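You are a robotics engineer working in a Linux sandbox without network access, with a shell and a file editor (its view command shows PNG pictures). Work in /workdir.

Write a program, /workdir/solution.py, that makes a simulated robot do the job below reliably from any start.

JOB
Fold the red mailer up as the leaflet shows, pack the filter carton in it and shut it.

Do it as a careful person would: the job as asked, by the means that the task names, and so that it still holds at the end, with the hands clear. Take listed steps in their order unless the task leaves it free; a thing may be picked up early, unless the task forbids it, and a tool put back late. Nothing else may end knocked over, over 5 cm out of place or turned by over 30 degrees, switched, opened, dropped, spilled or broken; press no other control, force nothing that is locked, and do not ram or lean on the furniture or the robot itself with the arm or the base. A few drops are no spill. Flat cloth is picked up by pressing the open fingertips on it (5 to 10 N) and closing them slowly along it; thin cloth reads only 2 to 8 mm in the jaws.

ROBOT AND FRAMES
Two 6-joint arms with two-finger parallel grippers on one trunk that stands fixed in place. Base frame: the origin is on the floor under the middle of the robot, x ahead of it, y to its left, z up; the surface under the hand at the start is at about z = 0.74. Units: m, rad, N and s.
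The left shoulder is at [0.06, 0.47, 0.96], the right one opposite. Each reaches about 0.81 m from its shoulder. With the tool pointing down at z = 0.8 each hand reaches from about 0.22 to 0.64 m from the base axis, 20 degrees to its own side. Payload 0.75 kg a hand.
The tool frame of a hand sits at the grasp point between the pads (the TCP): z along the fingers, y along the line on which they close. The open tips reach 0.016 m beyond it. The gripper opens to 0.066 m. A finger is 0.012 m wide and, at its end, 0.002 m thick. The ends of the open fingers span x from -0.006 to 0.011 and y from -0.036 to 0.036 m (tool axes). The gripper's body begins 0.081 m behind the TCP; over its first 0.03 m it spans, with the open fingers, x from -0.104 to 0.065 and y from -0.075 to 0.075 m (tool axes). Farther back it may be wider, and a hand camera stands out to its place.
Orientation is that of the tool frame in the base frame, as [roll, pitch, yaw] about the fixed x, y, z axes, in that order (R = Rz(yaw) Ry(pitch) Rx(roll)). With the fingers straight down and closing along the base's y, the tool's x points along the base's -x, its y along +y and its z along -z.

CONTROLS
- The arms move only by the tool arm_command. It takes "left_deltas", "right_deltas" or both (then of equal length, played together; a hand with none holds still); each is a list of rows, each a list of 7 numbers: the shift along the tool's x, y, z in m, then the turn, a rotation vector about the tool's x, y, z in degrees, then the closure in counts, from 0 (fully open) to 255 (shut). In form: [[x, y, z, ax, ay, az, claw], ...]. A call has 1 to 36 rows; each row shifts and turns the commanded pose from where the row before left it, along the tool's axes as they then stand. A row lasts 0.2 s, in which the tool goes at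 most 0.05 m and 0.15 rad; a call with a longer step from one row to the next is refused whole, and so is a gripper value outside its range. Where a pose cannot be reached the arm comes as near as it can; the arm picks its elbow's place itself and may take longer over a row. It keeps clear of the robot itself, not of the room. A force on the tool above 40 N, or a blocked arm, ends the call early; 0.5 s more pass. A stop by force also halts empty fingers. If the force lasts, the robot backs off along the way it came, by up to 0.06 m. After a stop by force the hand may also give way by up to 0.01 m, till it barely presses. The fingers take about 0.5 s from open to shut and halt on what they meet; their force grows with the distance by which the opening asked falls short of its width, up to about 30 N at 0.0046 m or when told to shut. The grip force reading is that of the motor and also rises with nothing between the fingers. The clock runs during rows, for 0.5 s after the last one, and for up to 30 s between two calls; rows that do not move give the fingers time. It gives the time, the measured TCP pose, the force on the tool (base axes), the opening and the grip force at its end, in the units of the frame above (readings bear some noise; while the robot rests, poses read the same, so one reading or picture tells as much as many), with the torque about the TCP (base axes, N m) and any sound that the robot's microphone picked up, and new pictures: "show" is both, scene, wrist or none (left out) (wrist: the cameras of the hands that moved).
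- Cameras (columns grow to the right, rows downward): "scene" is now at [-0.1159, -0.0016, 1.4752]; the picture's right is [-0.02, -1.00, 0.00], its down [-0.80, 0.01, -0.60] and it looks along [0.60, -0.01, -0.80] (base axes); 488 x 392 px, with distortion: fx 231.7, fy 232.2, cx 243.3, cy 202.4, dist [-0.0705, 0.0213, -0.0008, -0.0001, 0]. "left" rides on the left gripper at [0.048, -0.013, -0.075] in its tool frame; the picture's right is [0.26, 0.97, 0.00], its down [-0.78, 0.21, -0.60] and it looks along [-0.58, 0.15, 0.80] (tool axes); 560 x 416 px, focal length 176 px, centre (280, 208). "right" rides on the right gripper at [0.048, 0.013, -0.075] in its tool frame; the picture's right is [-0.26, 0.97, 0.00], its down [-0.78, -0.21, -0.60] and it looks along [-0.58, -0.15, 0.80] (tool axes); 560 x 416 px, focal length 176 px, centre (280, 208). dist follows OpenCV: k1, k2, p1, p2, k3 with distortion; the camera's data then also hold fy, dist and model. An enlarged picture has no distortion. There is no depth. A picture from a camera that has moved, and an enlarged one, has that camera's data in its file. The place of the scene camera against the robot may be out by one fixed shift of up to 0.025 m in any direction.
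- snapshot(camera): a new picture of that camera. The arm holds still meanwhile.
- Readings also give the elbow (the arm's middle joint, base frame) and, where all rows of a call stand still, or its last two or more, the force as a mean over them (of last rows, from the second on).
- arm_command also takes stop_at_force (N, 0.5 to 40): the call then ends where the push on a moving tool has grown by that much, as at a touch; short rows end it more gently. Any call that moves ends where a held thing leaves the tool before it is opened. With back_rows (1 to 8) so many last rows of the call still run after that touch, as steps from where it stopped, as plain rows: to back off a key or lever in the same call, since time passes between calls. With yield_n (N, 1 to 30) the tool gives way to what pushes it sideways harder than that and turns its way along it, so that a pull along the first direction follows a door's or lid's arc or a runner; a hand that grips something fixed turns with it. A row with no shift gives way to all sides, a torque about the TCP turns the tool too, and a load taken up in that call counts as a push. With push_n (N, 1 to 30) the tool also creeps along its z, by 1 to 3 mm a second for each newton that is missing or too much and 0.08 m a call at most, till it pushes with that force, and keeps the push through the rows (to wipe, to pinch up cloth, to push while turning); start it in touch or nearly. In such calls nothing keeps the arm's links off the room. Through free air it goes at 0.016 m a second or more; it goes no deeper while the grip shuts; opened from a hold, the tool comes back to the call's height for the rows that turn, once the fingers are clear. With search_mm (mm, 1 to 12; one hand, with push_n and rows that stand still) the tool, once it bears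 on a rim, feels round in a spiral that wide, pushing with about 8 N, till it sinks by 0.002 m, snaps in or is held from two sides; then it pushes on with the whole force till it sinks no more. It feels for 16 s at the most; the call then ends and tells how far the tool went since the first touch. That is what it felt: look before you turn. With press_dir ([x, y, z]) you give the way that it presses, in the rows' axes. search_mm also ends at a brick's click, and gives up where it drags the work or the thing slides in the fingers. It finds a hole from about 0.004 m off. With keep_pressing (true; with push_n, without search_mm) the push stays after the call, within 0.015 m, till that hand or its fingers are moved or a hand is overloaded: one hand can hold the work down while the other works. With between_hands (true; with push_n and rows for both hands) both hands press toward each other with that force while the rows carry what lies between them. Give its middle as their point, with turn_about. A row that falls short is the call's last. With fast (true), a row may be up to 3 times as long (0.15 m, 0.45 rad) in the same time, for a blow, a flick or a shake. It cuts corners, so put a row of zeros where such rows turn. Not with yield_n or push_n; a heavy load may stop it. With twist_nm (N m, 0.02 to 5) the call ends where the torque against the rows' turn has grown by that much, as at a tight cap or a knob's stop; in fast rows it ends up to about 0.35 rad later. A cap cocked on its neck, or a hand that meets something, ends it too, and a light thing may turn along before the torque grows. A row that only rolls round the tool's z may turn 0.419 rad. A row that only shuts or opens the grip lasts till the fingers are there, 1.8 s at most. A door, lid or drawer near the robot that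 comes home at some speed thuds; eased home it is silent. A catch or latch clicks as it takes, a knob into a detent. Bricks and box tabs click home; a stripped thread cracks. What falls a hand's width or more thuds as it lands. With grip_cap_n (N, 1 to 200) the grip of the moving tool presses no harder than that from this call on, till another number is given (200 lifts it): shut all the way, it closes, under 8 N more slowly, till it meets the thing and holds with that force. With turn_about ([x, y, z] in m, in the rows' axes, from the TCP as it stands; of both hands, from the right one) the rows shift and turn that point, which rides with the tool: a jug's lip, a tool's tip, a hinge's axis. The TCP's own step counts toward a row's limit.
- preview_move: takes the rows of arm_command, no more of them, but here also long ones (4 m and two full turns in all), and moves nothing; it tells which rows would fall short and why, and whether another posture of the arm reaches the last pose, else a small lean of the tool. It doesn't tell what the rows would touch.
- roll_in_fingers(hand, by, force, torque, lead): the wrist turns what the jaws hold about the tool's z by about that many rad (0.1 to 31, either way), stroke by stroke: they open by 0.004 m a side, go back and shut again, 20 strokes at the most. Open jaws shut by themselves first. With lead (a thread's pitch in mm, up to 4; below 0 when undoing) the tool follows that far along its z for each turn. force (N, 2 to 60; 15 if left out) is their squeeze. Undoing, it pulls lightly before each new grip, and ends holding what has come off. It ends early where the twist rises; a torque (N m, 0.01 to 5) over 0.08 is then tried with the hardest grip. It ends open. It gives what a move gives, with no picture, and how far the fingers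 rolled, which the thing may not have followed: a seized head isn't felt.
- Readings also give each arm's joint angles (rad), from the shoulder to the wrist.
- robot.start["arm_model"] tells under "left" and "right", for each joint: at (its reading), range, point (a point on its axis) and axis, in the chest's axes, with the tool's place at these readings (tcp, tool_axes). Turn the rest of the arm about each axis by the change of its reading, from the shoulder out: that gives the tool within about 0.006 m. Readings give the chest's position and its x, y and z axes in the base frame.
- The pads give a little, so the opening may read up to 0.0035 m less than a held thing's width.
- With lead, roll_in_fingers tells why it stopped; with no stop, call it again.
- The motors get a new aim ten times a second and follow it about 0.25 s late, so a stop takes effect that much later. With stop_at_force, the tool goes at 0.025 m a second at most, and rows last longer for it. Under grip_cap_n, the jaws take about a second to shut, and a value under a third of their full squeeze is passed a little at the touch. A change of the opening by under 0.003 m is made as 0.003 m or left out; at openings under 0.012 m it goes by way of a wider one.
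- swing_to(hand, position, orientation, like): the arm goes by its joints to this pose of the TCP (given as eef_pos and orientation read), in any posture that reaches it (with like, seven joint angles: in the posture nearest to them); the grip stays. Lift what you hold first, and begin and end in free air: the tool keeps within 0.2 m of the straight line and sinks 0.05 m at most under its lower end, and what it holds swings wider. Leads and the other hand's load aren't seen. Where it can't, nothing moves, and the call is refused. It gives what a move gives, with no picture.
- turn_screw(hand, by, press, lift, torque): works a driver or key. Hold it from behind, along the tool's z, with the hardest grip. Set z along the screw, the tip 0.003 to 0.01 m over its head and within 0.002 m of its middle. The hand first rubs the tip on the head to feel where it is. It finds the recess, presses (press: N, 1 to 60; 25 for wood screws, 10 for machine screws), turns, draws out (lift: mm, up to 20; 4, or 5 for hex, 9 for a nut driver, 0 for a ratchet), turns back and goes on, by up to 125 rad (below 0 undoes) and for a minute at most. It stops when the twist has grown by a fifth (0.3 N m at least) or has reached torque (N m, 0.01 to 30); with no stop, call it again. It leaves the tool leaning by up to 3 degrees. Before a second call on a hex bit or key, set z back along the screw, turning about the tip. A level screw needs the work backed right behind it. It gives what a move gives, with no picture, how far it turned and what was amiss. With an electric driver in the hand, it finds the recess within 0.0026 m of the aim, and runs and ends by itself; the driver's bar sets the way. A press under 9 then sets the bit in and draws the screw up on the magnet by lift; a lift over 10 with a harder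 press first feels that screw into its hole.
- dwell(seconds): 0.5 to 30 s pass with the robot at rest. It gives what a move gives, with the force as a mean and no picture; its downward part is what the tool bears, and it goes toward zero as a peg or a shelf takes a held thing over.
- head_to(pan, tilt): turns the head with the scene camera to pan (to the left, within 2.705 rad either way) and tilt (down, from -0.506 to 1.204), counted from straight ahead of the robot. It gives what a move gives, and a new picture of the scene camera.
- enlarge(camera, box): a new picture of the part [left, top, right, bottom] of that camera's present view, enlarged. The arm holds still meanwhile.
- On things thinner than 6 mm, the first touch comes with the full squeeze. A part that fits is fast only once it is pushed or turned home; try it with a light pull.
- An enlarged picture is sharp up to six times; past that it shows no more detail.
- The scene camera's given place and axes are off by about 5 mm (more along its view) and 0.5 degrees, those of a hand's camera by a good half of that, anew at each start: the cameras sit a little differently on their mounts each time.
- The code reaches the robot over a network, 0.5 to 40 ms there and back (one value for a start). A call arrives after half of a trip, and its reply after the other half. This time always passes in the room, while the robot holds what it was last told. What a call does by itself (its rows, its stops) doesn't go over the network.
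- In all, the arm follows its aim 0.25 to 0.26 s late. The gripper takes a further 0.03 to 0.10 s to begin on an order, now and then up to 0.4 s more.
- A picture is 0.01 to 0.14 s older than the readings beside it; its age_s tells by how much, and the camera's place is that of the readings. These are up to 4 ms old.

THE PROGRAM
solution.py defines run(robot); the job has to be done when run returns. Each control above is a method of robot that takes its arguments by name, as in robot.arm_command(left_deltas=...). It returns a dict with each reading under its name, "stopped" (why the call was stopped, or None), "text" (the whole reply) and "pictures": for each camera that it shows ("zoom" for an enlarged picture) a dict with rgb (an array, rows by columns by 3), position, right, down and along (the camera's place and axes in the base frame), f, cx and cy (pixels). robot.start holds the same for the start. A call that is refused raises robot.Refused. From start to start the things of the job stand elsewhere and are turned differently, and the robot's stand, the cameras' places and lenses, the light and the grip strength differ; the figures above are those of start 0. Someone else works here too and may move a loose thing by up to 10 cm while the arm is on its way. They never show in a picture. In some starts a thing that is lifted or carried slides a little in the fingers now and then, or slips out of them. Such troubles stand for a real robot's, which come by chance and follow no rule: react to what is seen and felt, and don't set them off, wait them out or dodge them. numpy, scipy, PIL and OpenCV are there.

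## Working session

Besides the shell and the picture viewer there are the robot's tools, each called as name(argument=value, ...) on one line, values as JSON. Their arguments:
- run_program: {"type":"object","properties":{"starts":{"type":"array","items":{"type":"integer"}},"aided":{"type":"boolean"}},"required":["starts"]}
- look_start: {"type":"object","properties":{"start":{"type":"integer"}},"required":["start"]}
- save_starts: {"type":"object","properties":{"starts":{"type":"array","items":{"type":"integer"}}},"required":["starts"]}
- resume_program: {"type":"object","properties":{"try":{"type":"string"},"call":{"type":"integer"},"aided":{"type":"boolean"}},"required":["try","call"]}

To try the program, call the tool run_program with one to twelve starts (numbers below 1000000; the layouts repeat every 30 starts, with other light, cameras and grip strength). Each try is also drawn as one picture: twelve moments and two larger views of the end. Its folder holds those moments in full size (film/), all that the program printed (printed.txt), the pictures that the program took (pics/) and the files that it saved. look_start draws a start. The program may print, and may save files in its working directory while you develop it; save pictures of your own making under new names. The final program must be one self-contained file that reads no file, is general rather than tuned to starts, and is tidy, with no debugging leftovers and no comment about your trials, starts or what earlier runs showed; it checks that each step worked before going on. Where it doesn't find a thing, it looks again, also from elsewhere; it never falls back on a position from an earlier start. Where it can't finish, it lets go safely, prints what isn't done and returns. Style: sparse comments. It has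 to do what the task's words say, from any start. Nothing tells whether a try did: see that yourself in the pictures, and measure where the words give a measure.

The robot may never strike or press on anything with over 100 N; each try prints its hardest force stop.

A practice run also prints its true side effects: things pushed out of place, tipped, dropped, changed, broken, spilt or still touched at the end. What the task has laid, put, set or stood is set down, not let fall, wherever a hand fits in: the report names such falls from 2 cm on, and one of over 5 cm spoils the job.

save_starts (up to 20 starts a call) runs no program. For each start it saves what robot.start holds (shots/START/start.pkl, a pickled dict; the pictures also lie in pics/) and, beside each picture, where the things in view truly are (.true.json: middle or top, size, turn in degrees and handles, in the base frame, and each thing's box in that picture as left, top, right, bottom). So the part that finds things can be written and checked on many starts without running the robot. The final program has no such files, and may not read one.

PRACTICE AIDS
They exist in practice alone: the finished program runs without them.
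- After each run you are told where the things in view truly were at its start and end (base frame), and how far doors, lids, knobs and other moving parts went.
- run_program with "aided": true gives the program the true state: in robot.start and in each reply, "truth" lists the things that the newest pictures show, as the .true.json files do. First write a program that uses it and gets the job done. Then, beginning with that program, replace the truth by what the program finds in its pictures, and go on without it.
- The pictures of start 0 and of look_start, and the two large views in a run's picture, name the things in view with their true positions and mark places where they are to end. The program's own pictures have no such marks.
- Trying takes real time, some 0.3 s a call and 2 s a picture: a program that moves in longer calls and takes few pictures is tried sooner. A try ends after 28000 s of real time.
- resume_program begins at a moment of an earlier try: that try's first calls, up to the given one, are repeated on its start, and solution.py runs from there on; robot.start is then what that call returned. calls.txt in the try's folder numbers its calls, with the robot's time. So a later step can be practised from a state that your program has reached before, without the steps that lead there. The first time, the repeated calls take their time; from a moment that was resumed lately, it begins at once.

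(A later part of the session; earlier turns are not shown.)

```bash
cd /workdir && ls runs/082_start132/pics | tail -30; ls runs/082_start132/film; cat src/j_job.py; cat src/a_base.py
```

```text
297_zoom.json
297_zoom.png
299_zoom.json
299_zoom.png
307_zoom.json
307_zoom.png
330_zoom.json
330_zoom.png
331_zoom.json
331_zoom.png
333_zoom.json
333_zoom.png
334_zoom.json
334_zoom.png
335_zoom.json
335_zoom.png
337_zoom.json
337_zoom.png
340_zoom.json
340_zoom.png
341_zoom.json
341_zoom.png
342_zoom.json
342_zoom.png
343_zoom.json
343_zoom.png
344_zoom.json
344_zoom.png
345_right.json
345_right.png
00_0s.png
01_26s.png
02_60s.png
03_90s.png
04_116s.png
05_148s.png
06_214s.png
07_270s.png
08_343s.png
09_441s.png
10_587s.png
11_713s.png


# ---------------------------------------------------------------- the job

class Job(Packer):
    def achieve(self, what, done, action, place=None, creases=(), within=12.0, tries=4):
        """Repeats an action till the pictures show that it has worked."""
        for _ in range(tries):
            if done():
                return
            before = dict(self.angles)
            try:
                if place:
                    self.bring(place, within)
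                self.note("== " + what)
                action()
            except Stopped as stop:
                self.note("stopped: %s" % stop)
                print(f"Broke off trying {what}: {stop}")
                self.back_off()
                within = max(within / 2, 8)
            self.park(*self.arms)
            self.look(creases, before)
        if not done():
            raise Failure(f"the robot did not manage {what}")

    def folded(self, crease, angle):
        return lambda: self.angles[crease] > angle

    def clear_the_way(self):
        def done():
            self.find_carton()
            return not self.carton_in_the_way()

        self.achieve("to set the carton aside", done, self.set_carton_aside, tries=6)

    def raise_front(self):
        def action():
            if self.angles["front"] > 7:
                self.fold_front(140)
            else:
                self.pry(self.right, (-45, -HALF_Y), -90, WALL, 14)
                self.angles["front"] = 13.0

        self.achieve("to fold the front wall up", self.folded("front", 74), action, FRONT_PLACE, ["front"], tries=8)

    def raise_back(self):
        def lift_tuck():
            self.pry(self.left, (-20, 204.3), 90, 46.5, 15)
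            self.angles["tuck"] = 15.0

        self.achieve("to get under the lid", self.folded("tuck", 7), lift_tuck, FRONT_PLACE, ["tuck"], tries=6)
        self.achieve("to lift the lid", self.folded("back", 24), self.lift_lid, BACK_PLACE, ["back", "lid"], within=8)
        self.achieve("to fold the back wall up", self.folded("back", 70), lambda: self.fold_back(147),
                     BACK_PLACE, ["back", "lid"], within=9)

    def fold_ears(self):
        for side in (1, -1):
            def open_ends():
                return [end for end in (-1, 1) if self.angles[ear(side, end)] < 68]

            def action():
                self.hold_floor(-side)
                for end in open_ends():
                    self.fold_ear(side, end, 142)
                self.leave(self.arm_at(-side), back=80, up=10)

            self.achieve("to fold the ears in", lambda: not open_ends(), action, TRAY_PLACE,
                         ["back", "front", ear(side, -1), ear(side, 1)])

    def square_walls(self):
        def leaning_ends():
            return [end for end, wall in ((1, "back"), (-1, "front")) if self.angles[wall] < 80]

        def action():
            self.hold_floor(1)
            for end in leaning_ends():
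                self.straighten(-1, end)
            self.leave(self.right, back=80, up=10)

        self.achieve("to set the walls upright", lambda: not leaning_ends(), action, TRAY_PLACE, ["back", "front"])

    def roll_sides(self):
        for side in (-1, 1):
            self.achieve("to lock the side walls", self.folded(("outer", side), 84), lambda: self.roll_side(side),
                         TRAY_PLACE, [("outer", side)])

    def pack_carton(self):
        def done():
            inside, caught = self.carton_at_mailer()
            return inside and not caught

        def action():
            inside, caught = self.carton_at_mailer()
            if not inside and not caught:
                self.find_carton()
                self.pack()
            elif caught and (inside or not self.lift_carton_off()):
                self.nudge_carton(caught[0])

        self.achieve("to pack the carton", done, action, TRAY_PLACE, ["lid", "tuck"], within=14, tries=6)

    def fold_flaps(self):
        for side in (1, -1):
            def done():
                return self.angles["tuck"] > 40 and self.angles["wing", side] > 76

            def action():
                self.hold_carton(-side)
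                if self.angles["tuck"] < 40:
                    self.fold_tuck(112, side)
                if self.angles["wing", side] < 76:
                    self.fold_wing(side, 142)
                self.leave_carton(-side)

            self.achieve("to fold the lid's flaps in", done, action, LID_PLACE, ["lid", "tuck", ("wing", side)],
                         within=18)

    def close(self):
        self.achieve("to shut the lid", self.folded("lid", 87), self.shut_lid, LID_PLACE, ["lid"], within=22, tries=3)

    def stages(self):
        return [("find the mailer", self.get_bearings), ("make room", self.clear_the_way),
                ("fold the front wall up", self.raise_front), ("fold the back wall up", self.raise_back),
                ("fold the ears in", self.fold_ears), ("set the walls upright", self.square_walls),
                ("lock the side walls", self.roll_sides), ("pack the carton", self.pack_carton),
                ("fold the lid's flaps in", self.fold_flaps), ("shut the lid", self.close)]


def run(robot):
    job = Job(robot)
    stages = job.stages()
    try:
        while stages:
            stages[0][1]()
            stages.pop(0)
        print("The mailer is folded, packed and shut.")
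    except Exception as trouble:
        print(f"Gave up: {trouble}. Not done: {', '.join(name for name, _ in stages)}.")
        job.back_off()
"""Folds the red mailer, packs the filter carton in it and shuts it.

Lengths are in mm. Joint angles are in rad, all other angles in degrees.
The mailer's frame has its origin under the middle of the floor, x along the
long side and y toward the lid.
"""
import re
from collections import namedtuple
from functools import cached_property
from itertools import product

import cv2
import numpy as np
from scipy import ndimage
from scipy.optimize import least_squares
from scipy.spatial import cKDTree
from scipy.spatial.transform import Rotation

TABLE = 740.0
EX, EY, EZ = np.eye(3)


class Failure(Exception):
    """A step could not be done."""


class Stopped(Failure):
    """A move ended early, so that the step has to be tried again."""


def vec(*values):
    return np.array(values, float)


def unit(v):
    return np.asarray(v, float) / np.linalg.norm(v)


def sin(deg):
    return np.sin(np.radians(deg))


def cos(deg):
    return np.cos(np.radians(deg))


def wrap(deg):
    return (deg + 180.0) % 360.0 - 180.0


def turn(rotvec):
    return cv2.Rodrigues(np.array(rotvec, float))[0]


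def about(axis, deg):
    return turn(unit(axis) * np.radians(deg))


def rotvec_of(R):
    return Rotation.from_matrix(R).as_rotvec()


class Pose:
    """A rigid transform."""

    def __init__(self, p=(0, 0, 0), R=np.eye(3)):
        self.p, self.R = np.array(p, float), np.array(R, float)

    def __matmul__(self, other):
        return Pose(self.p + self.R @ other.p, self.R @ other.R)

    def __call__(self, points):
        return np.asarray(points, float) @ self.R.T + self.p

    def inv(self):
        return Pose(-self.R.T @ self.p, self.R.T)

    def moved(self, shift):
        return Pose(self.p + shift, self.R)

    def toward(self, other, part):
        step = turn(part * rotvec_of(self.R.T @ other.R))
        return Pose(self.p + part * (other.p - self.p), self.R @ step)

    def twist(self):
        return np.r_[self.p, rotvec_of(self.R)]

    @property
    def yaw(self):
        return np.degrees(np.arctan2(self.R[1, 0], self.R[0, 0]))


def small_pose(twist):
    return Pose(twist[:3], turn(twist[3:]))


def on_table(x, y, yaw):
    return Pose((x, y, TABLE), about(EZ, yaw))


def axes(along, closing):
    """The hand's axes for fingers that point along one direction and close along another."""
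    z = unit(along)
    y = unit(closing - z * np.dot(closing, z))
    return np.column_stack([np.cross(y, z), y, z])


DOWN = axes(-EZ, EY)
```

View /workdir/runs/082_start132/film.png

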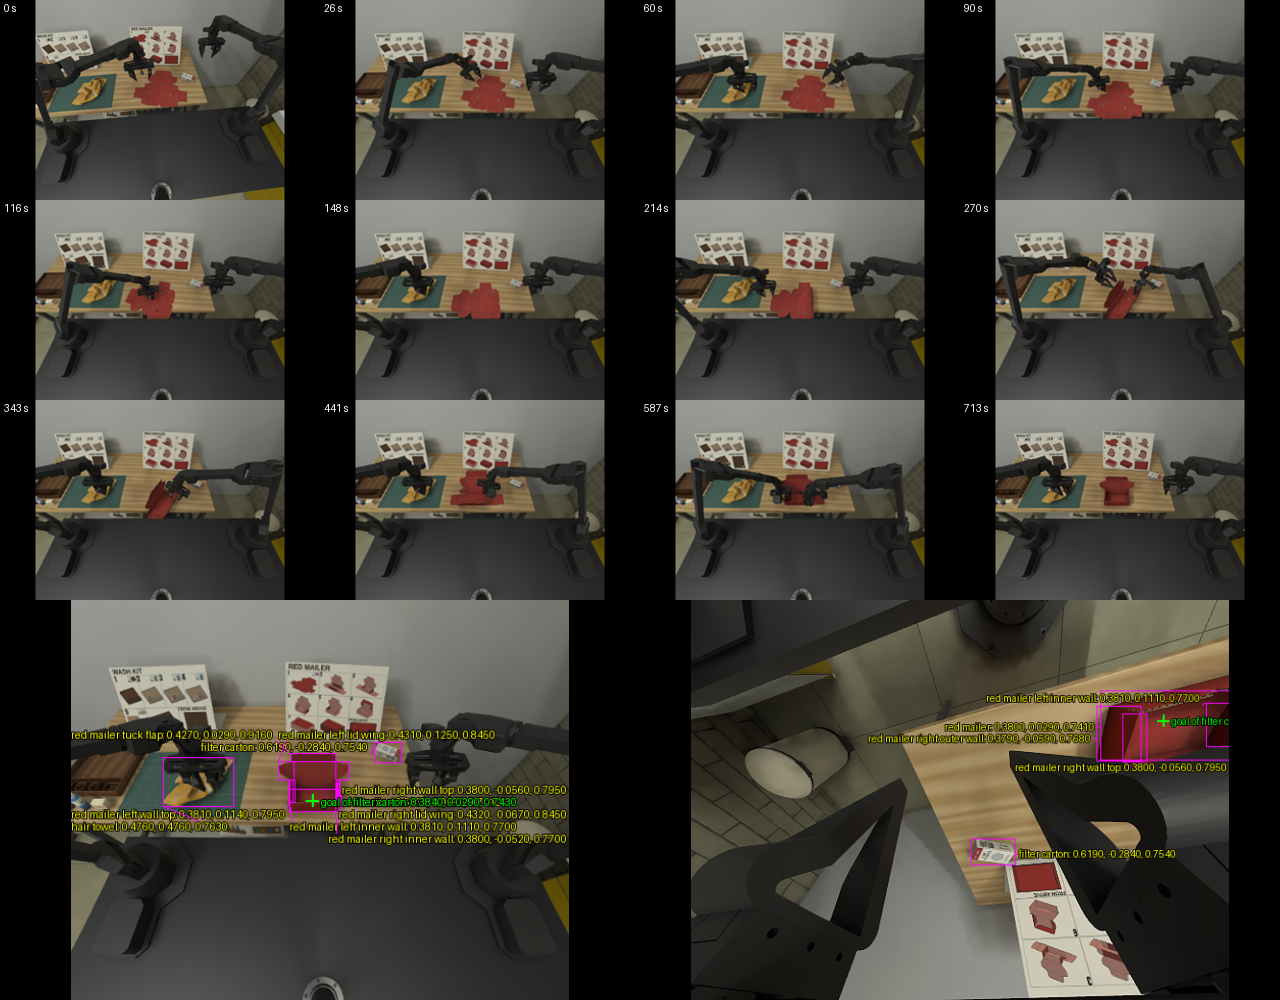

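```bash
cd /workdir && cat dev/off.py; cat dev/x44.py; cat x.sh; cat dev/x1.py; cat runs/082_start132/pics/341_zoom.json; python3 - <<'E'
from PIL import Image
import glob
fs=[f'runs/082_start132/pics/{n}_zoom.png' for n in (334,335,337,340,341,342,343,344)]
ims=[Image.open(f).convert('RGB') for f in fs]
print([i.size for i in ims])
W,H=ims[0].size
m=Image.new('RGB',(W*4,H*2))
for k,i in enumerate(ims): m.paste(i,((k%4)*W,(k//4)*H))
m.save('pics/m132.png')
E
```

```text
import sys,glob,pickle,zlib,base64,os
src=''.join(open(f).read() for f in sorted(glob.glob('/workdir/src/*.py')))
os.chdir('/tmp')
exec(src); exec(open('/workdir/dev/devlib.py').read()); exec(open('/workdir/dev/xlib.py').read())
class Dummy:
    start={}; Refused=Exception
def load(path):
    global STATE
    STATE=base64.b64encode(open('/workdir/'+path,'rb').read()).decode()
    return restore(globals().get('Job',Packer),Dummy())
def experiment(b):
    for arm in b.arms: arm.read(b.robot.start); arm.lose_aim(); arm.gap = OPEN
    stages(b, 1, 1)
    c = b.robot.truth['filter carton']; log('END', c['centre'], c['yaw'], c['tilt'])
#!/bin/bash
# x.sh dev/xN.py [ck]
cd /workdir; cat dev/xlib.py $1 > /tmp/x.py; python3 build.py /tmp/x.py $2
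def experiment(b):
    stages(b, 0, 9)
{"position": [-0.1202, -0.0001, 1.4705], "right": [-0.001, -1.0, 0.0], "down": [-0.8302, 0.0009, -0.5575], "along": [0.5575, -0.0006, -0.8302], "f": 1123.4, "cx": 270.4, "cy": 274.8, "age_s": 0.025}[(488, 392), (488, 392), (488, 392), (488, 392), (488, 392), (488, 392), (488, 392), (488, 392)]
```

View /workdir/pics/m132.png

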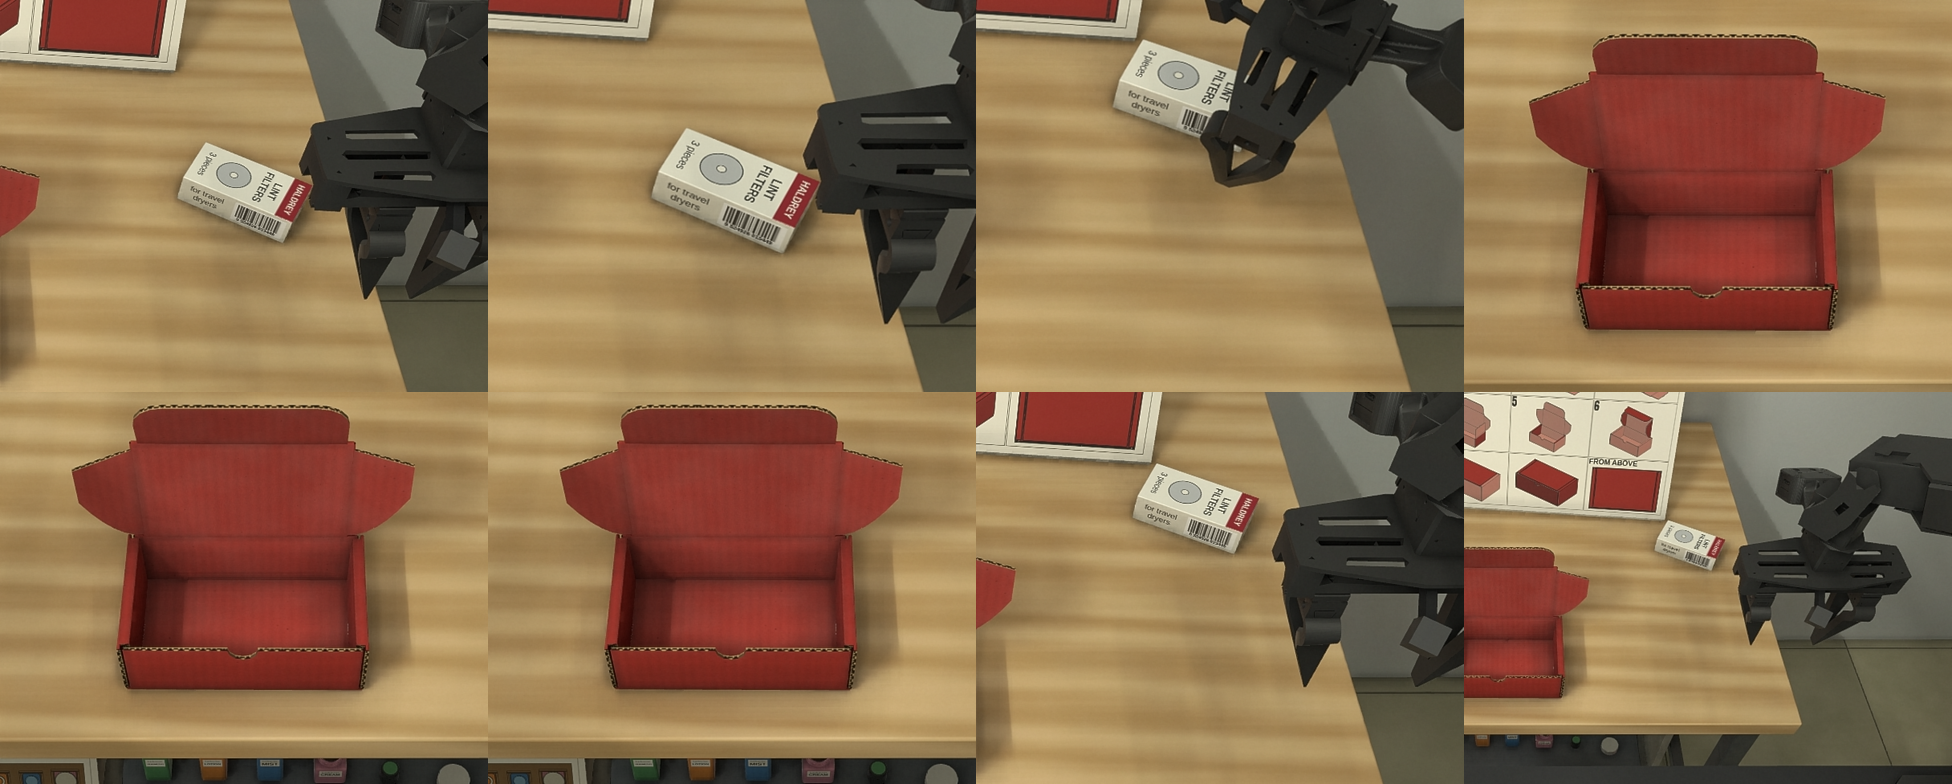

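```bash
cd /workdir && ls runs/082_start132/pics | head -20; head -20 runs/082_start132/calls.txt; cat src/b_arm.py; cat dev/sweep_carton.py
```

```text
000_left.json
000_left.png
000_right.json
000_right.png
000_scene.json
000_scene.png
003_scene.json
003_scene.png
004_zoom.json
004_zoom.png
005_zoom.json
005_zoom.png
006_left.json
006_left.png
007_left.json
007_left.png
009_left.json
009_left.png
010_left.json
010_left.png
1 2.3 s arm_command
2 3.8 s arm_command
3 4.9 s head_to
4 4.9 s enlarge
5 5.3 s enlarge
6 8.3 s arm_command
7 11.5 s arm_command
8 13.8 s arm_command
9 16.4 s arm_command
10 19.0 s arm_command
11 21.7 s arm_command
12 25.7 s arm_command
13 29.7 s arm_command
14 34.4 s arm_command
15 37.8 s arm_command
16 39.2 s enlarge
17 42.0 s arm_command
18 45.6 s arm_command
19 47.9 s arm_command
20 50.5 s arm_command


# ---------------------------------------------------------------- the arms

UPPER_ARM = vec(59.5, 0, 300)
FOREARM, WRIST_TO_TCP = 300.0, 199.7
TIP = Pose((3.5, 0, 16))  # midway between the ends of the fingers
OPEN = 66.0
STIFFNESS = vec(150, 330, 280, 30, 90, 15)  # N m / rad
DROOP = np.radians([0, 0.2, 0.12, 0.6, 0.2, 1.4])  # per N m of gravity
PLAY = np.radians([0.19, 0.47, 0.43, 0.16, 0.24, 0.18])  # half the band in which friction holds a joint
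PLAY_PER_LOAD = np.radians([0, 0.087, 0, 0, 0, 0])
ROW_TIME, MAX_ROWS = 0.2, 36
READY = vec(0, 0, 1.5, 0, 1.5, 0)


def block(*spans, step=12.0):
    """Points on the faces of a box."""
    ticks = [np.linspace(a, b, max(2, int((b - a) / step) + 2)) for a, b in spans]
    grid = np.stack(np.meshgrid(*ticks), -1).reshape(-1, 3)
    return grid[np.any((grid == grid.min(0)) | (grid == grid.max(0)), axis=1)]


# The hand's shape, counted from the fingertips.
PALM = np.concatenate([block((-29, 22), (-75, 75), (-127, -97)), block((-108, -29), (-21, 21), (-156, -97)),
                       block((27, 62), (-25, 25), (-116, -81)), block((-29, 22), (-30, 30), (-230, -127), step=20)])
FINGER = np.array([(x, y, -back) for back, e in ((b, min(b, 70)) for b in range(0, 98, 6))
                   for x in np.linspace(-4.8 - 0.31 * e, 4.9 + 0.2 * e, 3) for y in (0, 2 + 0.4 * e)])

# A point of a path: the pose of the fingertips, their opening and the force they exert.
Way = namedtuple("Way", "pose gap push", defaults=(None, (0, 0, 0)))


class Arm:
    """One arm: its kinematics, its calibration and what its motors were last told."""

    def __init__(self, name, start):
        self.name = name
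        self.sign = 1 if name == "right" else -1
        model = start["arm_model"][name]
        self.shoulder = 1000 * (vec(*model["point"][1]) + start["chest position"])
        self.limits = np.delete(model["range"], 2, axis=0)
        self.stand, self.offsets, self.hand, self.lens = Pose(), np.zeros(6), TIP, None
        self.gap, self.push = OPEN, np.zeros(3)
        self.read(start)
        self.lose_aim()

    def chain(self, q):
        """The joints' axes, a point on each, and the TCP, as the motors count them."""
        spin = EZ * self.sign
        R, joint_axes, frames = np.eye(3), [], []
        for axis, angle in zip((spin, EY, EY, spin, EY, spin), q):
            joint_axes.append(R @ axis)
            R = R @ turn(axis * angle)
            frames.append(R)
        elbow = self.shoulder + frames[1] @ UPPER_ARM
        wrist = elbow + frames[2][:, 2] * FOREARM
        points = [self.shoulder, self.shoulder, elbow, wrist, wrist, wrist]
        return np.array(joint_axes), np.array(points), Pose(wrist + R[:, 2] * WRIST_TO_TCP, R)

    def forward(self, q):
        return self.chain(q)[2]

    def inverse(self, tcp, near, flips=(1, -1)):
        w = tcp.p - tcp.R[:, 2] * WRIST_TO_TCP - self.shoulder
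        upper, bend = np.linalg.norm(UPPER_ARM), np.arctan2(UPPER_ARM[0], UPPER_ARM[2])
        elbow = np.arccos(np.clip((w @ w - upper**2 - FOREARM**2) / (2 * upper * FOREARM), -1, 1))
        heading = np.arctan2(w[1], w[0])
        lean = np.arctan2(np.hypot(w[0], w[1]), w[2])
        lean -= np.arctan2(FOREARM * np.sin(elbow), upper + FOREARM * np.cos(elbow))
        M = (turn(EZ * heading) @ turn(EY * (lean + elbow))).T @ tcp.R
        options = []
        for flip in flips:
            q = vec(self.sign * heading, lean - bend, elbow + bend,
                    self.sign * np.arctan2(flip * M[1, 2], flip * M[0, 2]),
                    flip * np.arccos(np.clip(M[2, 2], -1, 1)),
                    self.sign * np.arctan2(flip * M[2, 1], -flip * M[2, 0]))
            options.append(near + (q - near + np.pi) % (2 * np.pi) - np.pi)
        return min(options, key=lambda q: np.abs(q - near).sum())

    def flange(self, q):
        return self.stand @ self.forward(q + self.offsets)

    def joints_for(self, pose, near=READY):
        tcp = self.stand.inv() @ pose @ self.hand.inv()
        return self.inverse(tcp, near + self.offsets, (1,)) - self.offsets

    def hull(self, q, gap):
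        """Points on the fingers, and points on the rest of the hand and on the forearm."""
        _, points, tcp = self.chain(q + self.offsets)
        hand = self.stand @ tcp @ self.hand
        forearm = np.linspace(points[3], points[2], 12)[:, None] + 25 * np.r_[np.eye(3), -np.eye(3)]
        fingers = np.concatenate([(FINGER + EY * gap / 2) * (1, s, 1) for s in (-1, 1)])
        return hand(fingers), np.concatenate([hand(PALM), self.stand(forearm.reshape(-1, 3))])

    def margin(self, q):
        """How far the joints are from their ends and from a straight elbow."""
        return min((q - self.limits[:, 0]).min(), (self.limits[:, 1] - q).min(), q[2] - 0.22)

    @property
    def pose(self):
        return self.flange(self.q) @ self.hand

    def sag(self, q):
        """How far gravity draws each joint from its aim, and the joint's play."""
        joint_axes, points, tcp = self.chain(q)
        shoulder, elbow, wrist = points[1:4]
        masses = ((1, 0.80, shoulder + 0.68 * (elbow - shoulder)),
                  (2, 0.73, elbow + 0.62 * (wrist - elbow)),
                  (5, 0.76, tcp((-12, 0, -110))))
        torque = np.zeros(6)
        for last, mass, centre in masses:
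            lever = np.cross(joint_axes, centre - points)[:last + 1, 2]
            torque[:last + 1] -= 9.8e-3 * mass * lever
        return DROOP * torque, PLAY + PLAY_PER_LOAD * np.abs(torque)

    def aim_for(self, q, direction, push):
        """The aim that takes the joints to q, moving in the given directions and exerting a force."""
        droop, play = self.sag(q)
        joint_axes, points, tcp = self.chain(q)
        torque = 1e-3 * np.cross(joint_axes, tcp(TIP.p) - points) @ push
        return q - droop + direction * play + torque / STIFFNESS

    def read(self, reply):
        rough = np.delete(reply[self.name + "_joint angles"], 2)
        R = Rotation.from_euler("xyz", reply[self.name + "_orientation"]).as_matrix()
        self.tcp = Pose(1000 * vec(*reply[self.name + "_eef_pos"]), R)
        self.q = self.inverse(self.tcp, rough)
        self.width = 1000 * reply[self.name + "_width"]

    def lose_aim(self):
        """Start afresh from the measured pose where the commanded one isn't known."""
        self.aim = self.q - self.sag(self.q)[0]
        self.direction, self.push, self.doubt = np.zeros(6), np.zeros(3), 1.0
        self.goal = self.q.copy()

    def expected(self, q, aims):
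        """Where the joints come to rest in free air after these aims."""
        for aim in aims:
            droop, play = self.sag(q)
            q = np.clip(q, aim + droop - play, aim + droop + play)
        return q


def between(route, step):
    return [a + (b - a) * k / count for a, b in zip(route, route[1:])
            for count in [int(np.abs(b - a).max() / step) + 1] for k in range(1, count + 1)]


class Rig:
    """Moves the arms along paths, making up for their sag and friction."""

    def __init__(self, robot):
        self.robot = robot
        self.left, self.right = Arm("left", robot.start), Arm("right", robot.start)
        self.arms = (self.left, self.right)
        self.reply, self.sounds, self.carrying = robot.start, [], None

    def other(self, arm):
        return self.left if arm is self.right else self.right

    def take(self, reply):
        self.reply = reply
        self.sounds = self.sounds + re.findall(r"\w+", str(reply.get("heard", "")))
        for arm in self.arms:
            arm.read(reply)
        return reply

    def move(self, paths, speed=120.0, free=False, **options):
        """Plays one path for each given arm, point by point in step with each other.

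        With free, the hands touch nothing heavy, so the miss at the end tells about the aim.
        """
        steps = {arm: [] for arm in paths}
        last = {arm: Way(arm.flange(arm.goal) @ arm.hand, arm.gap, arm.push) for arm in paths}
        for k in range(max(map(len, paths.values()))):
            ways = {arm: path[min(k, len(path) - 1)] for arm, path in paths.items()}
            count = max(self.rows_between(last[arm].pose, ways[arm].pose, speed) for arm in paths)
            for arm, way in ways.items():
                way = Way(way.pose, last[arm].gap if way.gap is None else way.gap, vec(*way.push))
                for part in np.arange(1, count + 1) / count:
                    near = steps[arm][-1][0] if steps[arm] else arm.goal
                    q = arm.joints_for(last[arm].pose.toward(way.pose, part), near)
                    steps[arm].append((q, way.gap, last[arm].push + part * (way.push - last[arm].push)))
                last[arm] = way
        return self.play(steps, free, lead=speed < 100, **options)

    def swing(self, arm, route, speed=0.7, **options):
        """Takes an arm through free air from one set of joints to the next."""
        joints = between([arm.goal, *route], speed * ROW_TIME) + route[-1:] * (3 if "show" in options else 0)
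        return self.play({arm: [(q, arm.gap, np.zeros(3)) for q in joints]}, True, **options)

    @staticmethod
    def rows_between(a, b, speed):
        angle = np.linalg.norm(rotvec_of(a.R.T @ b.R))
        by_turn = angle / min(0.12, speed * ROW_TIME / 110)
        return int(max(np.linalg.norm(b.p - a.p) / (speed * ROW_TIME), by_turn) - 1e-6) + 1

    def play(self, steps, free, lead=False, **options):
        for arm, path in steps.items():
            if min(arm.margin(q) for q, _, _ in path) < 0.02:
                raise Stopped(f"the {arm.name} arm cannot reach where it has to go")
        rows = {arm: [] for arm in steps}
        now = {arm: (arm.goal, arm.direction, arm.gap, arm.push) for arm in steps}
        for k in range(len(next(iter(steps.values())))):
            turned = {arm: np.where(np.abs(path[k][0] - now[arm][0]) > 4e-4,
                                    np.sign(path[k][0] - now[arm][0]), now[arm][1]) for arm, path in steps.items()}
            # Joints that reverse first take up their play, while the hand stands still.
            if lead and any(np.any((turned[a] != now[a][1])[1:3] & (np.abs(steps[a][k][0] - now[a][0])[1:3] > 3e-3))
                            for a in steps):
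                for arm, (q, _, gap, push) in now.items():
                    rows[arm].append((arm.aim_for(q, turned[arm], push), gap))
            for arm, path in steps.items():
                q, gap, push = path[k]
                rows[arm].append((arm.aim_for(q, turned[arm], push), gap))
                now[arm] = (q, turned[arm], gap, push)
        expected = {arm: arm.expected(arm.q, [aim for aim, _ in rows[arm]]) for arm in steps}
        for arm, state in now.items():
            arm.goal, arm.direction, arm.gap, arm.push = state
        self.send(rows, options)
        for arm in steps:
            if free and not arm.push.any():
                miss = arm.q - expected[arm]
                arm.aim = arm.aim + arm.doubt * miss
                arm.doubt = max(0.35, 0.7 * arm.doubt)
        return self.reply

    def send(self, rows, options):
        deltas, source = {arm: [] for arm in rows}, []
        for k in range(len(next(iter(rows.values())))):
            spans = {arm: (arm.forward(arm.aim), arm.forward(path[k][0])) for arm, path in rows.items()}
            twists = [(a.inv() @ b).twist() for a, b in spans.values()]
            parts = int(max(max(np.linalg.norm(t[:3]) / 48, np.linalg.norm(t[3:]) / 0.145) for t in twists)) + 1
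            source += [k] * parts
            for arm, (a, b) in spans.items():
                arm.aim, gap = rows[arm][k]
                claw = float(np.clip(255 * (1 - gap / OPEN), 0, 255))
                for i in range(parts):
                    t = (a.toward(b, i / parts).inv() @ a.toward(b, (i + 1) / parts)).twist()
                    deltas[arm].append([*map(float, t[:3] / 1000), *map(float, np.degrees(t[3:])), claw])
        for first in range(0, len(source), MAX_ROWS):
            call = {arm.name + "_deltas": d[first:first + MAX_ROWS] for arm, d in deltas.items()}
            extra = {k: v for k, v in options.items() if k != "show" or first + MAX_ROWS >= len(source)}
            reply = self.take(self.robot.arm_command(**call, **extra))
            short = [f"{key}: {reply[key]}" for key in reply if " hand " in key and "row" in str(reply[key])]
            # A flap that slides out between the fingers ends the call too, and that does no harm.
            slid = re.search(r"row (\d+).*left the tool", reply["stopped"] or "")
            if slid and not self.carrying:
                for arm in rows:
                    arm.aim, arm.doubt = arm.q - arm.sag(arm.q)[0], 1.0
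                k = source[min(first + int(slid.group(1)), len(source)) - 1]
                return self.send({arm: path[k:] for arm, path in rows.items()}, options)
            if slid:
                self.carrying = None
            if reply["stopped"] or short:
                for arm in self.arms:
                    if reply["stopped"] or any(text.startswith(arm.name) for text in short):
                        arm.lose_aim()
                raise Stopped(reply["stopped"] or short[0])

import sys
exec(open('/workdir/dev/off.py').read())
from multiprocessing import Pool
DRY=True
def trial(a):
    ck,what,x,y,yaw=a
    b=load(ck); cls=type(b); info=dict(m=9,c=1e9,where='',dq=0,n=0)
    if what=='aside': b.mailer=on_table(380,120,-65)
    measure=b.clearance(b.right)
    def play(self,steps,free,lead=False,**o):
        info['n']+=1
        for arm,p in steps.items():
            for q,gap,push in p:
                m=arm.margin(q)
                if m<info['m']:
                    lim=np.minimum(q-arm.limits[:,0],arm.limits[:,1]-q); info['m']=m; info['where']=f"move{info['n']} j{lim.argmin() if lim.min()<=m+1e-9 else 'E'}"
                info['dq']=max(info['dq'],np.abs(q-arm.goal).max())
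                P=np.concatenate(arm.hull(q,gap)); h=P[:,2]-TABLE
                near=(P[:,1]>-235)&(h<260)
                if near.any(): info['c']=min(info['c'],(615+0.2*h-P[:,0])[near].min())
                arm.goal=arm.q=q; arm.gap=gap; arm.push=push; arm.width=49
    cls.play=play; cls.watch_carton=cls.watch_mailer=cls.find_carton=lambda s:None; cls.note=lambda *a:None
    def bring(*a): raise Failure('bring')
    cls.bring=bring
    b.carton=on_table(x,y,yaw)
    try: b.set_carton_aside() if what=='aside' else b.pack()
    except Failure as e: return a,None
    return a,info
if __name__=='__main__':
    what=sys.argv[1]; ck='runs/067_start70/ck_%s.pkl'%('0' if what=='aside' else '6')
    xs=(270,320,380,440,500,530,540,570,585,600,620); ys=(-370,-320,-270,-220,-170,-130); yaws=range(0,180,15)
    with Pool() as p: R=dict(p.map(trial,[(ck,what,x,y,w) for x in xs for y in ys for w in yaws],4))
    for x in xs:
        print(x,' '.join(''.join('-' if i is None else 'X' if i['m']<0.02 else 'L' if i['c']<0 else 'q' if i['dq']>0.5 else 'm' if i['m']<0.1 else '.' for w in yaws for i in [R[ck,what,x,y,w]]) for y in ys))
    from collections import Counter
    print(Counter(i['where'] for i in R.values() if i and i['m']<0.02))
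```

```bash
cd /workdir && cat src/g_hands.py; cat dev/xlib.py; cat dev/devlib.py; cat build.py
```

```text
# ---------------------------------------------------------------- hands at the mailer

TURNING_PLACE = vec(380, 25, TABLE)
BLANK_MIDDLE = vec(0, 40, CARD)
DRAG_FORCE = 8.0


def heading(azimuth):
    return vec(cos(azimuth), sin(azimuth), 0)


def leaning(azimuth, lean, camera):
    """The axes of a hand that leans toward one azimuth, with its large camera toward another."""
    back = heading(azimuth) * sin(lean) + EZ * cos(lean)
    tip = about(heading(azimuth + 90), lean)
    return axes(-back, tip @ heading(camera + 90))


def mirrored(pose, side):
    flip = np.diag([side, 1.0, 1.0])
    return Pose(flip @ pose.p, flip @ pose.R @ np.diag([1.0, side, 1.0]))


class Hands(Bench):
    """Moves that are given in the mailer's frame."""

    def at(self, point, R, side=1):
        """A pose at the mailer, given for its right side."""
        return self.mailer @ mirrored(Pose(point, R), side)

    def direction(self, v, side=1):
        return self.mailer.R @ (v * vec(side, 1, 1))

    def arm_at(self, side):
        return self.right if side > 0 else self.left

    def planned(self, arm):
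        return arm.flange(arm.goal) @ arm.hand

    def reach(self, poses, gap, back=40.0, up=50.0, watch=None):
        """Brings hands through free air to their poses."""
        for arm, pose in poses.items():
            arm.gap = gap
            self.travel(arm, arm.joints_for(pose.moved(EZ * up - pose.R[:, 2] * back)))
        if watch or self.untouched:
            self.untouched = False
            (watch or self.watch_mailer)()
        self.move({arm: [Way(pose)] for arm, pose in poses.items()}, 90, free=True)

    def press(self, poses, gap, force, **approach):
        """Sets fingertips down and presses."""
        self.reach({arm: pose.moved(EZ * 8) for arm, pose in poses.items()}, gap, **approach)
        self.move({arm: [Way(pose, None, -EZ * force * part) for part in (0, 0.5, 1)]
                   for arm, pose in poses.items()}, 40)

    def leave(self, *arms, back=40.0, up=50.0, gap=None):
        paths = {}
        for arm in arms:
            here = self.planned(arm)
            paths[arm] = [Way(here, gap), Way(here.moved(EZ * 6 - here.R[:, 2] * 6)),
                          Way(here.moved(EZ * up - here.R[:, 2] * back))]
        self.move(paths, 120, free=True)

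    def drag(self, goal):
        """One stroke with fingertips on the flat blank, which is turned only where it has room all round.

        Returns where the blank should be then.
        """
        pivot = self.mailer(BLANK_MIDDLE)
        angle = wrap(goal.yaw - self.mailer.yaw)
        shift = ((TURNING_PLACE if abs(angle) > 20 else goal(BLANK_MIDDLE)) - pivot) * (1, 1, 0)
        if abs(angle) > 3 and np.linalg.norm(shift) < 35:
            angle /= np.ceil(abs(angle) / 62)
            there = Pose(pivot + shift, about(EZ, angle)) @ Pose(-pivot) @ self.mailer
            angle += np.clip(angle, -14, 14)
            spots = {arm: pivot - arm.sign * 84 * heading(90 - angle / 2) for arm in self.arms}
        else:
            there, angle, shift = self.mailer.moved(shift), 0.0, shift + 5 * unit(shift)
            spots = {self.right if pivot[1] + shift[1] / 2 < 0 else self.left: pivot}
            self.park(*(arm for arm in self.arms if arm not in spots))
        poses = {arm: Pose(spot, leaning(-90 * arm.sign, 20, 0)) for arm, spot in spots.items()}
        self.press(poses, 0, DRAG_FORCE, back=0, up=60)
        paths = {arm: [] for arm in poses}
        for arm, pose in poses.items():
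            for part in np.linspace(0, 1, 7)[1:]:
                now, then = (pivot + p * shift + about(EZ, p * angle) @ (pose.p - pivot) for p in (part, part - 0.01))
                paths[arm].append(Way(Pose(now, pose.R), None, DRAG_FORCE * (0.45 * unit(now - then) - EZ)))
        self.move(paths, 80)
        self.note('dragged %.0f %s' % (angle, shift), arm)
        self.leave(*poses, back=0, up=60)
        if len(poses) == 1:
            self.park(*poses)
        return there

    def grasp_front(self, side, x, radius, force):
        """The hand of one side takes the upright front wall. Returns its pose in the mailer's frame."""
        arm = self.arm_at(side)
        R = about(EX, (90 - self.angles["front"]) / 2) @ leaning(0, 15, 0)
        grip = mirrored(Pose(placed(self.angles)["front"]((x, -HALF_Y - radius, 0)), R), side)
        self.reach({arm: self.mailer @ grip}, 40, back=50, up=0)
        self.move({arm: [Way(self.mailer @ grip, 0)] * 5}, grip_cap_n=force)
        self.note("gripped", arm)
        return grip

    def release(self, arm, gap=30, back=60):
        """Stops pressing, opens the fingers and draws them back."""
        here = Pose(arm.pose.p, self.planned(arm).R)
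        self.move({arm: [Way(here), Way(here, gap), Way(here), Way(here), Way(here.moved(-here.R[:, 2] * back))]},
                  free=True, grip_cap_n=200)

    def steer(self, goal):
        """Slides the mailer to a pose, holding it by its upright front wall."""
        side = -1 if self.mailer.p[1] + goal.p[1] > 60 and goal.yaw < -70 else 1
        arm, wall = self.arm_at(side), placed(self.angles)["front"]((40, -HALF_Y - 34, 0))
        grip = mirrored(Pose(wall, leaning(-90, (90 - self.angles["front"]) / 2, 0)), side)
        self.park(self.other(arm))
        self.reach({arm: self.mailer @ grip}, 40, back=50, up=0)
        self.move({arm: [Way(self.mailer @ grip, 0)] * 3}, grip_cap_n=15)
        self.note("gripped", arm)
        path = [Way(self.mailer.toward(goal, part) @ grip) for part in np.linspace(0, 1, 7)[1:]]
        self.move({arm: path}, 90, free=True)
        self.note("steered", arm)
        self.release(arm)
        return goal

    def bring(self, goal, within):
        """Moves the mailer to a pose on the bench."""
        for stroke in range(20):
            slack = within + max(stroke - 10, 0)
            if abs(wrap(goal.yaw - self.mailer.yaw)) < slack / 2.4 and np.linalg.norm(goal.p - self.mailer.p) < slack:
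                return self.park(*self.arms)
            self.mailer = (self.steer if self.angles["front"] > 50 else self.drag)(goal)
            self.look()
        raise Failure("the mailer could not be moved to where the hands can work on it")

    def back_off(self):
        """Sets down what is carried, stops pressing, opens the fingers and draws both hands clear."""
        for arm in self.arms:
            for _ in range(3):
                try:
                    if self.carrying and arm.width > 40 and arm.gap == 0:
                        height = max(arm.pose.p[2] - self.carrying.p[2], 0)
                        self.move({arm: [Way(self.carrying.moved(EZ * height)), Way(self.carrying)]}, 60)
                    if arm.pose.p[2] < TABLE + 195:
                        self.release(arm, OPEN if arm.width > 1.2 else 0, 50)
                    break
                except (Failure, self.robot.Refused):
                    self.carrying = None
        self.carrying = None
DRY = False
def look(b, tag, P=(0, 30, 30), r=230):
    v = b.zoom(b.mailer(P), r); tr(b, tag); return v
def ang(b, k): return b.robot.truth[true_name(k)]['now']
def sync(b):
    t = true_pose(b)
    if not hasattr(b, 'shift'): b.shift = b.mailer @ t.inv()
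    b.mailer = b.shift @ t; b.angles = true_angles(b)
def has_truth(b): return not DRY and 'red mailer' in b.robot.truth and hasattr(b, 'shift')
def note(b, tag, arm=None):
    if DRY: return
    txt = ''
    if tag.startswith('=='): checkpoint(b, 'c%d' % b.robot.n, True)
    if arm:
        g = b.planned(arm); B = b.mailer.inv()
        txt = f"{arm.name[0]} {B(arm.pose.p)} err{B.R @ (arm.pose.p - g.p)} rot{np.degrees(B.R @ rotvec_of(arm.pose.R @ g.R.T))} F{B.R @ vec(*b.reply[arm.name + '_force'])} w{arm.width:.1f}"
    if not has_truth(b): return log(f"[{b.robot.n}] {tag} {txt}")
    m = b.robot.truth['red mailer']
    t = b.mailer.inv() @ b.shift @ true_pose(b); now = true_angles(b); old = getattr(b, 'noted', {}); b.noted = {**now, **{k: v for k, v in old.items() if abs(now[k] - v) < 1}}
    log(f"[{b.robot.n}] {tag} {txt} | d{t.p[:2]} {t.yaw:.0f} z{m['centre'][2]*1000-740:.0f} t{m['tilt']}", ' '.join(f"{short(k)}={v:.0f}" for k, v in now.items() if abs(v - old.get(k, 0)) >= 1))
def note_found(b):
    if 'red mailer' in b.robot.truth: b.shift = b.mailer @ true_pose(b).inv()
    log(f'[{b.robot.n}] found', b.mailer.p, '%.1f' % b.mailer.yaw, 'shift', (b.mailer.p - true_pose(b).p, wrap(b.mailer.yaw - true_pose(b).yaw)) if hasattr(b, 'shift') else '')
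def note_calibration(b, arm, good):
    log(f'[{b.robot.n}] calibrated', arm.name, good, getattr(arm, 'quality', None), 'offs', np.degrees(arm.offsets), 'hand', arm.hand.p, np.degrees(rotvec_of(arm.hand.R)))
def note_sight(b, s):
    if DRY: return
    txt = ' '.join(f"{short(k)}={v:.0f}" for k, v in s.angles.items() if abs(v) > 3 and k in b.loose)
    if has_truth(b):
        t = s.pose.inv() @ b.shift @ true_pose(b); now = true_angles(b)
        txt += f" | off{t.p[:2]} {t.yaw:.1f} " + ' '.join(f"TRUE {short(k)}={v:.0f}" for k, v in now.items() if abs(v - s.angles[k]) > 3.5)
    log(f"[{b.robot.n}] t{b.reply.get('time_s', 0):.0f} SEEN {s.pose.p[:2]} {s.pose.yaw:.0f} h{s.hits:.2f} {txt}")
def true_carton(b):
    c = b.robot.truth['filter carton']; return b.shift @ on_table(1000 * c['centre'][0], 1000 * c['centre'][1], c['yaw'])
def note_carton(b, pose, score, hits):
    txt = ''
    if has_truth(b) and 'filter carton' in b.robot.truth:
        t = pose.inv() @ true_carton(b); txt = f"off{t.p[:2]} {wrap(2 * t.yaw) / 2:.1f}"
    log(f"[{b.robot.n}] CARTON {pose.p[:2]} {pose.yaw:.0f} s{score:.2f} h{hits:.2f} {txt}")
for _f in (note, note_found, note_calibration, note_sight, note_carton): setattr(Rig, _f.__name__, _f)
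def stages(b, first=0, last=99):
    for k, (name, go) in enumerate(b.stages()):
        if first <= k <= last:
            log('#### stage', k, name)
            try: go()
            except Failure as e:
                log('GAVE UP', e); print('GAVE UP', k, name, e); checkpoint(b, 'fail'); b.back_off(); return False
            checkpoint(b, str(k))
    print('stages done; robot s', b.reply.get('time_s')); return True


# ---- dev only
import pickle, base64, zlib, time, traceback
np.set_printoptions(precision=1, suppress=True, linewidth=200)
_LOG = open('log.txt', 'w')
def log(*a): print(*a, file=_LOG, flush=True)
class Spy:
    def __init__(s, robot, n=0):
        s.robot, s.start, s.n, s.Refused, s.truth, s.hist = robot, robot.start, n, robot.Refused, {}, []
        s.fresh = set(); s.note(robot.start)
    def note(s, r):
        if 'truth' in r:
            s.fresh = {t['name'] for t in r['truth']}
            for t in r['truth']:
                o = s.truth.get(t['name'])
                if o and t['name'] in ('red mailer', 'filter carton') and np.linalg.norm(np.subtract(o['centre'], t['centre'])) > 0.012:
                    log('   JUMP', s.n, t['name'], o['centre'], o['yaw'], '->', t['centre'], t['yaw'], t['tilt'], 'hands', [r.get(k + '_eef_pos') for k in ('left', 'right')])
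            s.truth.update({t['name']: t for t in r['truth']})
    def __getattr__(s, name):
        def call(**kw):
            r = getattr(s.robot, name)(**kw); s.n += 1; s.note(r)
            for k in r:
                if not k.startswith(('left_', 'right_', 'left joints', 'right joints', 'taken', 'chest', 'head', 'time_s', 'text', 'pictures', 'truth', 'stopped')) and 'times' not in k and 'stops' not in k: log('   KEY', s.n, k, str(r[k])[:200])
            if r.get('stopped'): log('   STOPPED', s.n, r['stopped'][:62], *(np.array(r.get(k + '_eef_pos')) * 1000 for k in ('left', 'right')))
            return r
        return call
def true_name(k):
    if isinstance(k, str): return 'red mailer ' + {'front': 'front wall', 'back': 'back wall', 'lid': 'lid', 'tuck': 'tuck flap'}[k]
    return 'red mailer ' + ('left ' if k[1] < 0 else 'right ') + {'outer': 'outer wall', 'top': 'wall top', 'inner': 'inner wall', 'wing': 'lid wing'}.get(k[0], k[0])
def short(k): return k if isinstance(k, str) else ('L' if k[1] < 0 else 'R') + k[0].replace('front ', 'f').replace('back ', 'b')
def true_angles(b):
    return {k: b.robot.truth[true_name(k)]['now'] for k in PANELS if k != 'floor' and true_name(k) in b.robot.truth}
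def true_pose(b):
    m = b.robot.truth['red mailer']; return on_table(1000 * m['centre'][0], 1000 * m['centre'][1], m['yaw'])
def tr(b, tag=''):
    m = b.robot.truth.get('red mailer')
    if m: log(f'[{b.robot.n}] {tag} | box', np.array(m['centre']) * 1000, m['yaw'], m['tilt'], '' if 'red mailer' in b.robot.fresh else '(old)',
        ' '.join(f"{short(k)}={v:.0f}{'' if true_name(k) in b.robot.fresh else '?'}" for k, v in true_angles(b).items() if abs(v) > 1))
def where(b, arm, tag=''):
    g = arm.flange(arm.goal) @ arm.hand; B = b.mailer.inv()
    log(f'[{b.robot.n}] {tag} {arm.name} at', B(arm.pose.p), 'err', B.R @ (arm.pose.p - g.p), 'F', b.reply[arm.name + '_force'], 'w %.1f' % arm.width)
def checkpoint(b, name, quiet=False):
    r, rep = b.robot, b.reply; b.robot = None; b.reply = {k: v for k, v in rep.items() if k not in ('pictures', 'truth')}
    b.scene.__dict__.pop('evidence', None); keep = {k: getattr(b.scene, k) for k in ('rgb', 'red')}; b.scene.rgb = None; b.scene.red = np.zeros(keep['red'].shape, bool)
    def plain(o):
        if isinstance(o, Arm): return ('@armref', o.name)
        if isinstance(o, Pose): return ('@pose', o.p, o.R)
        if isinstance(o, View): return ('@view', plain(o.__dict__))
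        if isinstance(o, dict): return {k: plain(v) for k, v in o.items()}
        if isinstance(o, (list, tuple)) and type(o) in (list, tuple): return type(o)(plain(v) for v in o)
        return o
    st = (plain(b.__dict__), {a.name: plain(a.__dict__) for a in b.arms}, r.n, r.truth)
    open(f'ck_{name}.pkl', 'wb').write(zlib.compress(pickle.dumps(st)))
    b.robot, b.reply = r, rep; b.scene.__dict__.update(keep); quiet or log(f'== checkpoint {name} at call {r.n}, t={rep.get("time_s")}')
def restore(cls, robot):
    d, arms, n, truth = pickle.loads(zlib.decompress(base64.b64decode(STATE)))
    spy = Spy(robot, n); spy.truth = {**truth, **spy.truth}
    b = cls.__new__(cls); A = {k: Arm.__new__(Arm) for k in arms}
    def live(o):
        if isinstance(o, tuple) and o and isinstance(o[0], str) and o[0][:1] == '@':
            if o[0] == '@armref': return A[o[1]]
            if o[0] == '@pose': return Pose(o[1], o[2])
            v = View.__new__(View); v.__dict__.update(live(o[1])); return v
        if isinstance(o, dict): return {k: live(v) for k, v in o.items()}
        if type(o) in (list, tuple): return type(o)(live(v) for v in o)
        return o
    for k in arms: A[k].__dict__.update(live(arms[k]))
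    b.__dict__.update(dict(loose=list(CREASES), untouched=False, carton=None)); b.__dict__.update(live(d)); b.robot = spy
    b.angles = {**dict.fromkeys(CREASES, 0.0), **b.angles}
    return b
def run(robot):
    t0 = time.time(); cls = globals().get('Job', Packer)
    b = restore(cls, robot) if STATE else cls(Spy(robot))
    try: experiment(b)
    except Exception: log(traceback.format_exc()[-1200:]); print('EXC')
    log('done: calls', b.robot.n, 'real %.0f' % (time.time() - t0))
import sys,glob,base64,zlib,pickle,re
src=''.join(open(f).read() for f in sorted(glob.glob('/workdir/src/*.py')))
if len(sys.argv)>1:
    src+=open('/workdir/dev/devlib.py').read()+open(sys.argv[1]).read()
    raw=open(sys.argv[2],'rb').read() if len(sys.argv)>2 else b''
    src+='\nSTATE=%r\n'%base64.b64encode(raw).decode()
    if raw: print('resume at call',pickle.loads(zlib.decompress(raw))[2])
else:
    src=''.join(l for l in src.splitlines(True) if not re.match(r'\s*(self\.note\w*\(|arm\.quality)',l))
    assert 'note' not in src
compile(src,'solution.py','exec'); open('/workdir/solution.py','w').write(src)
```

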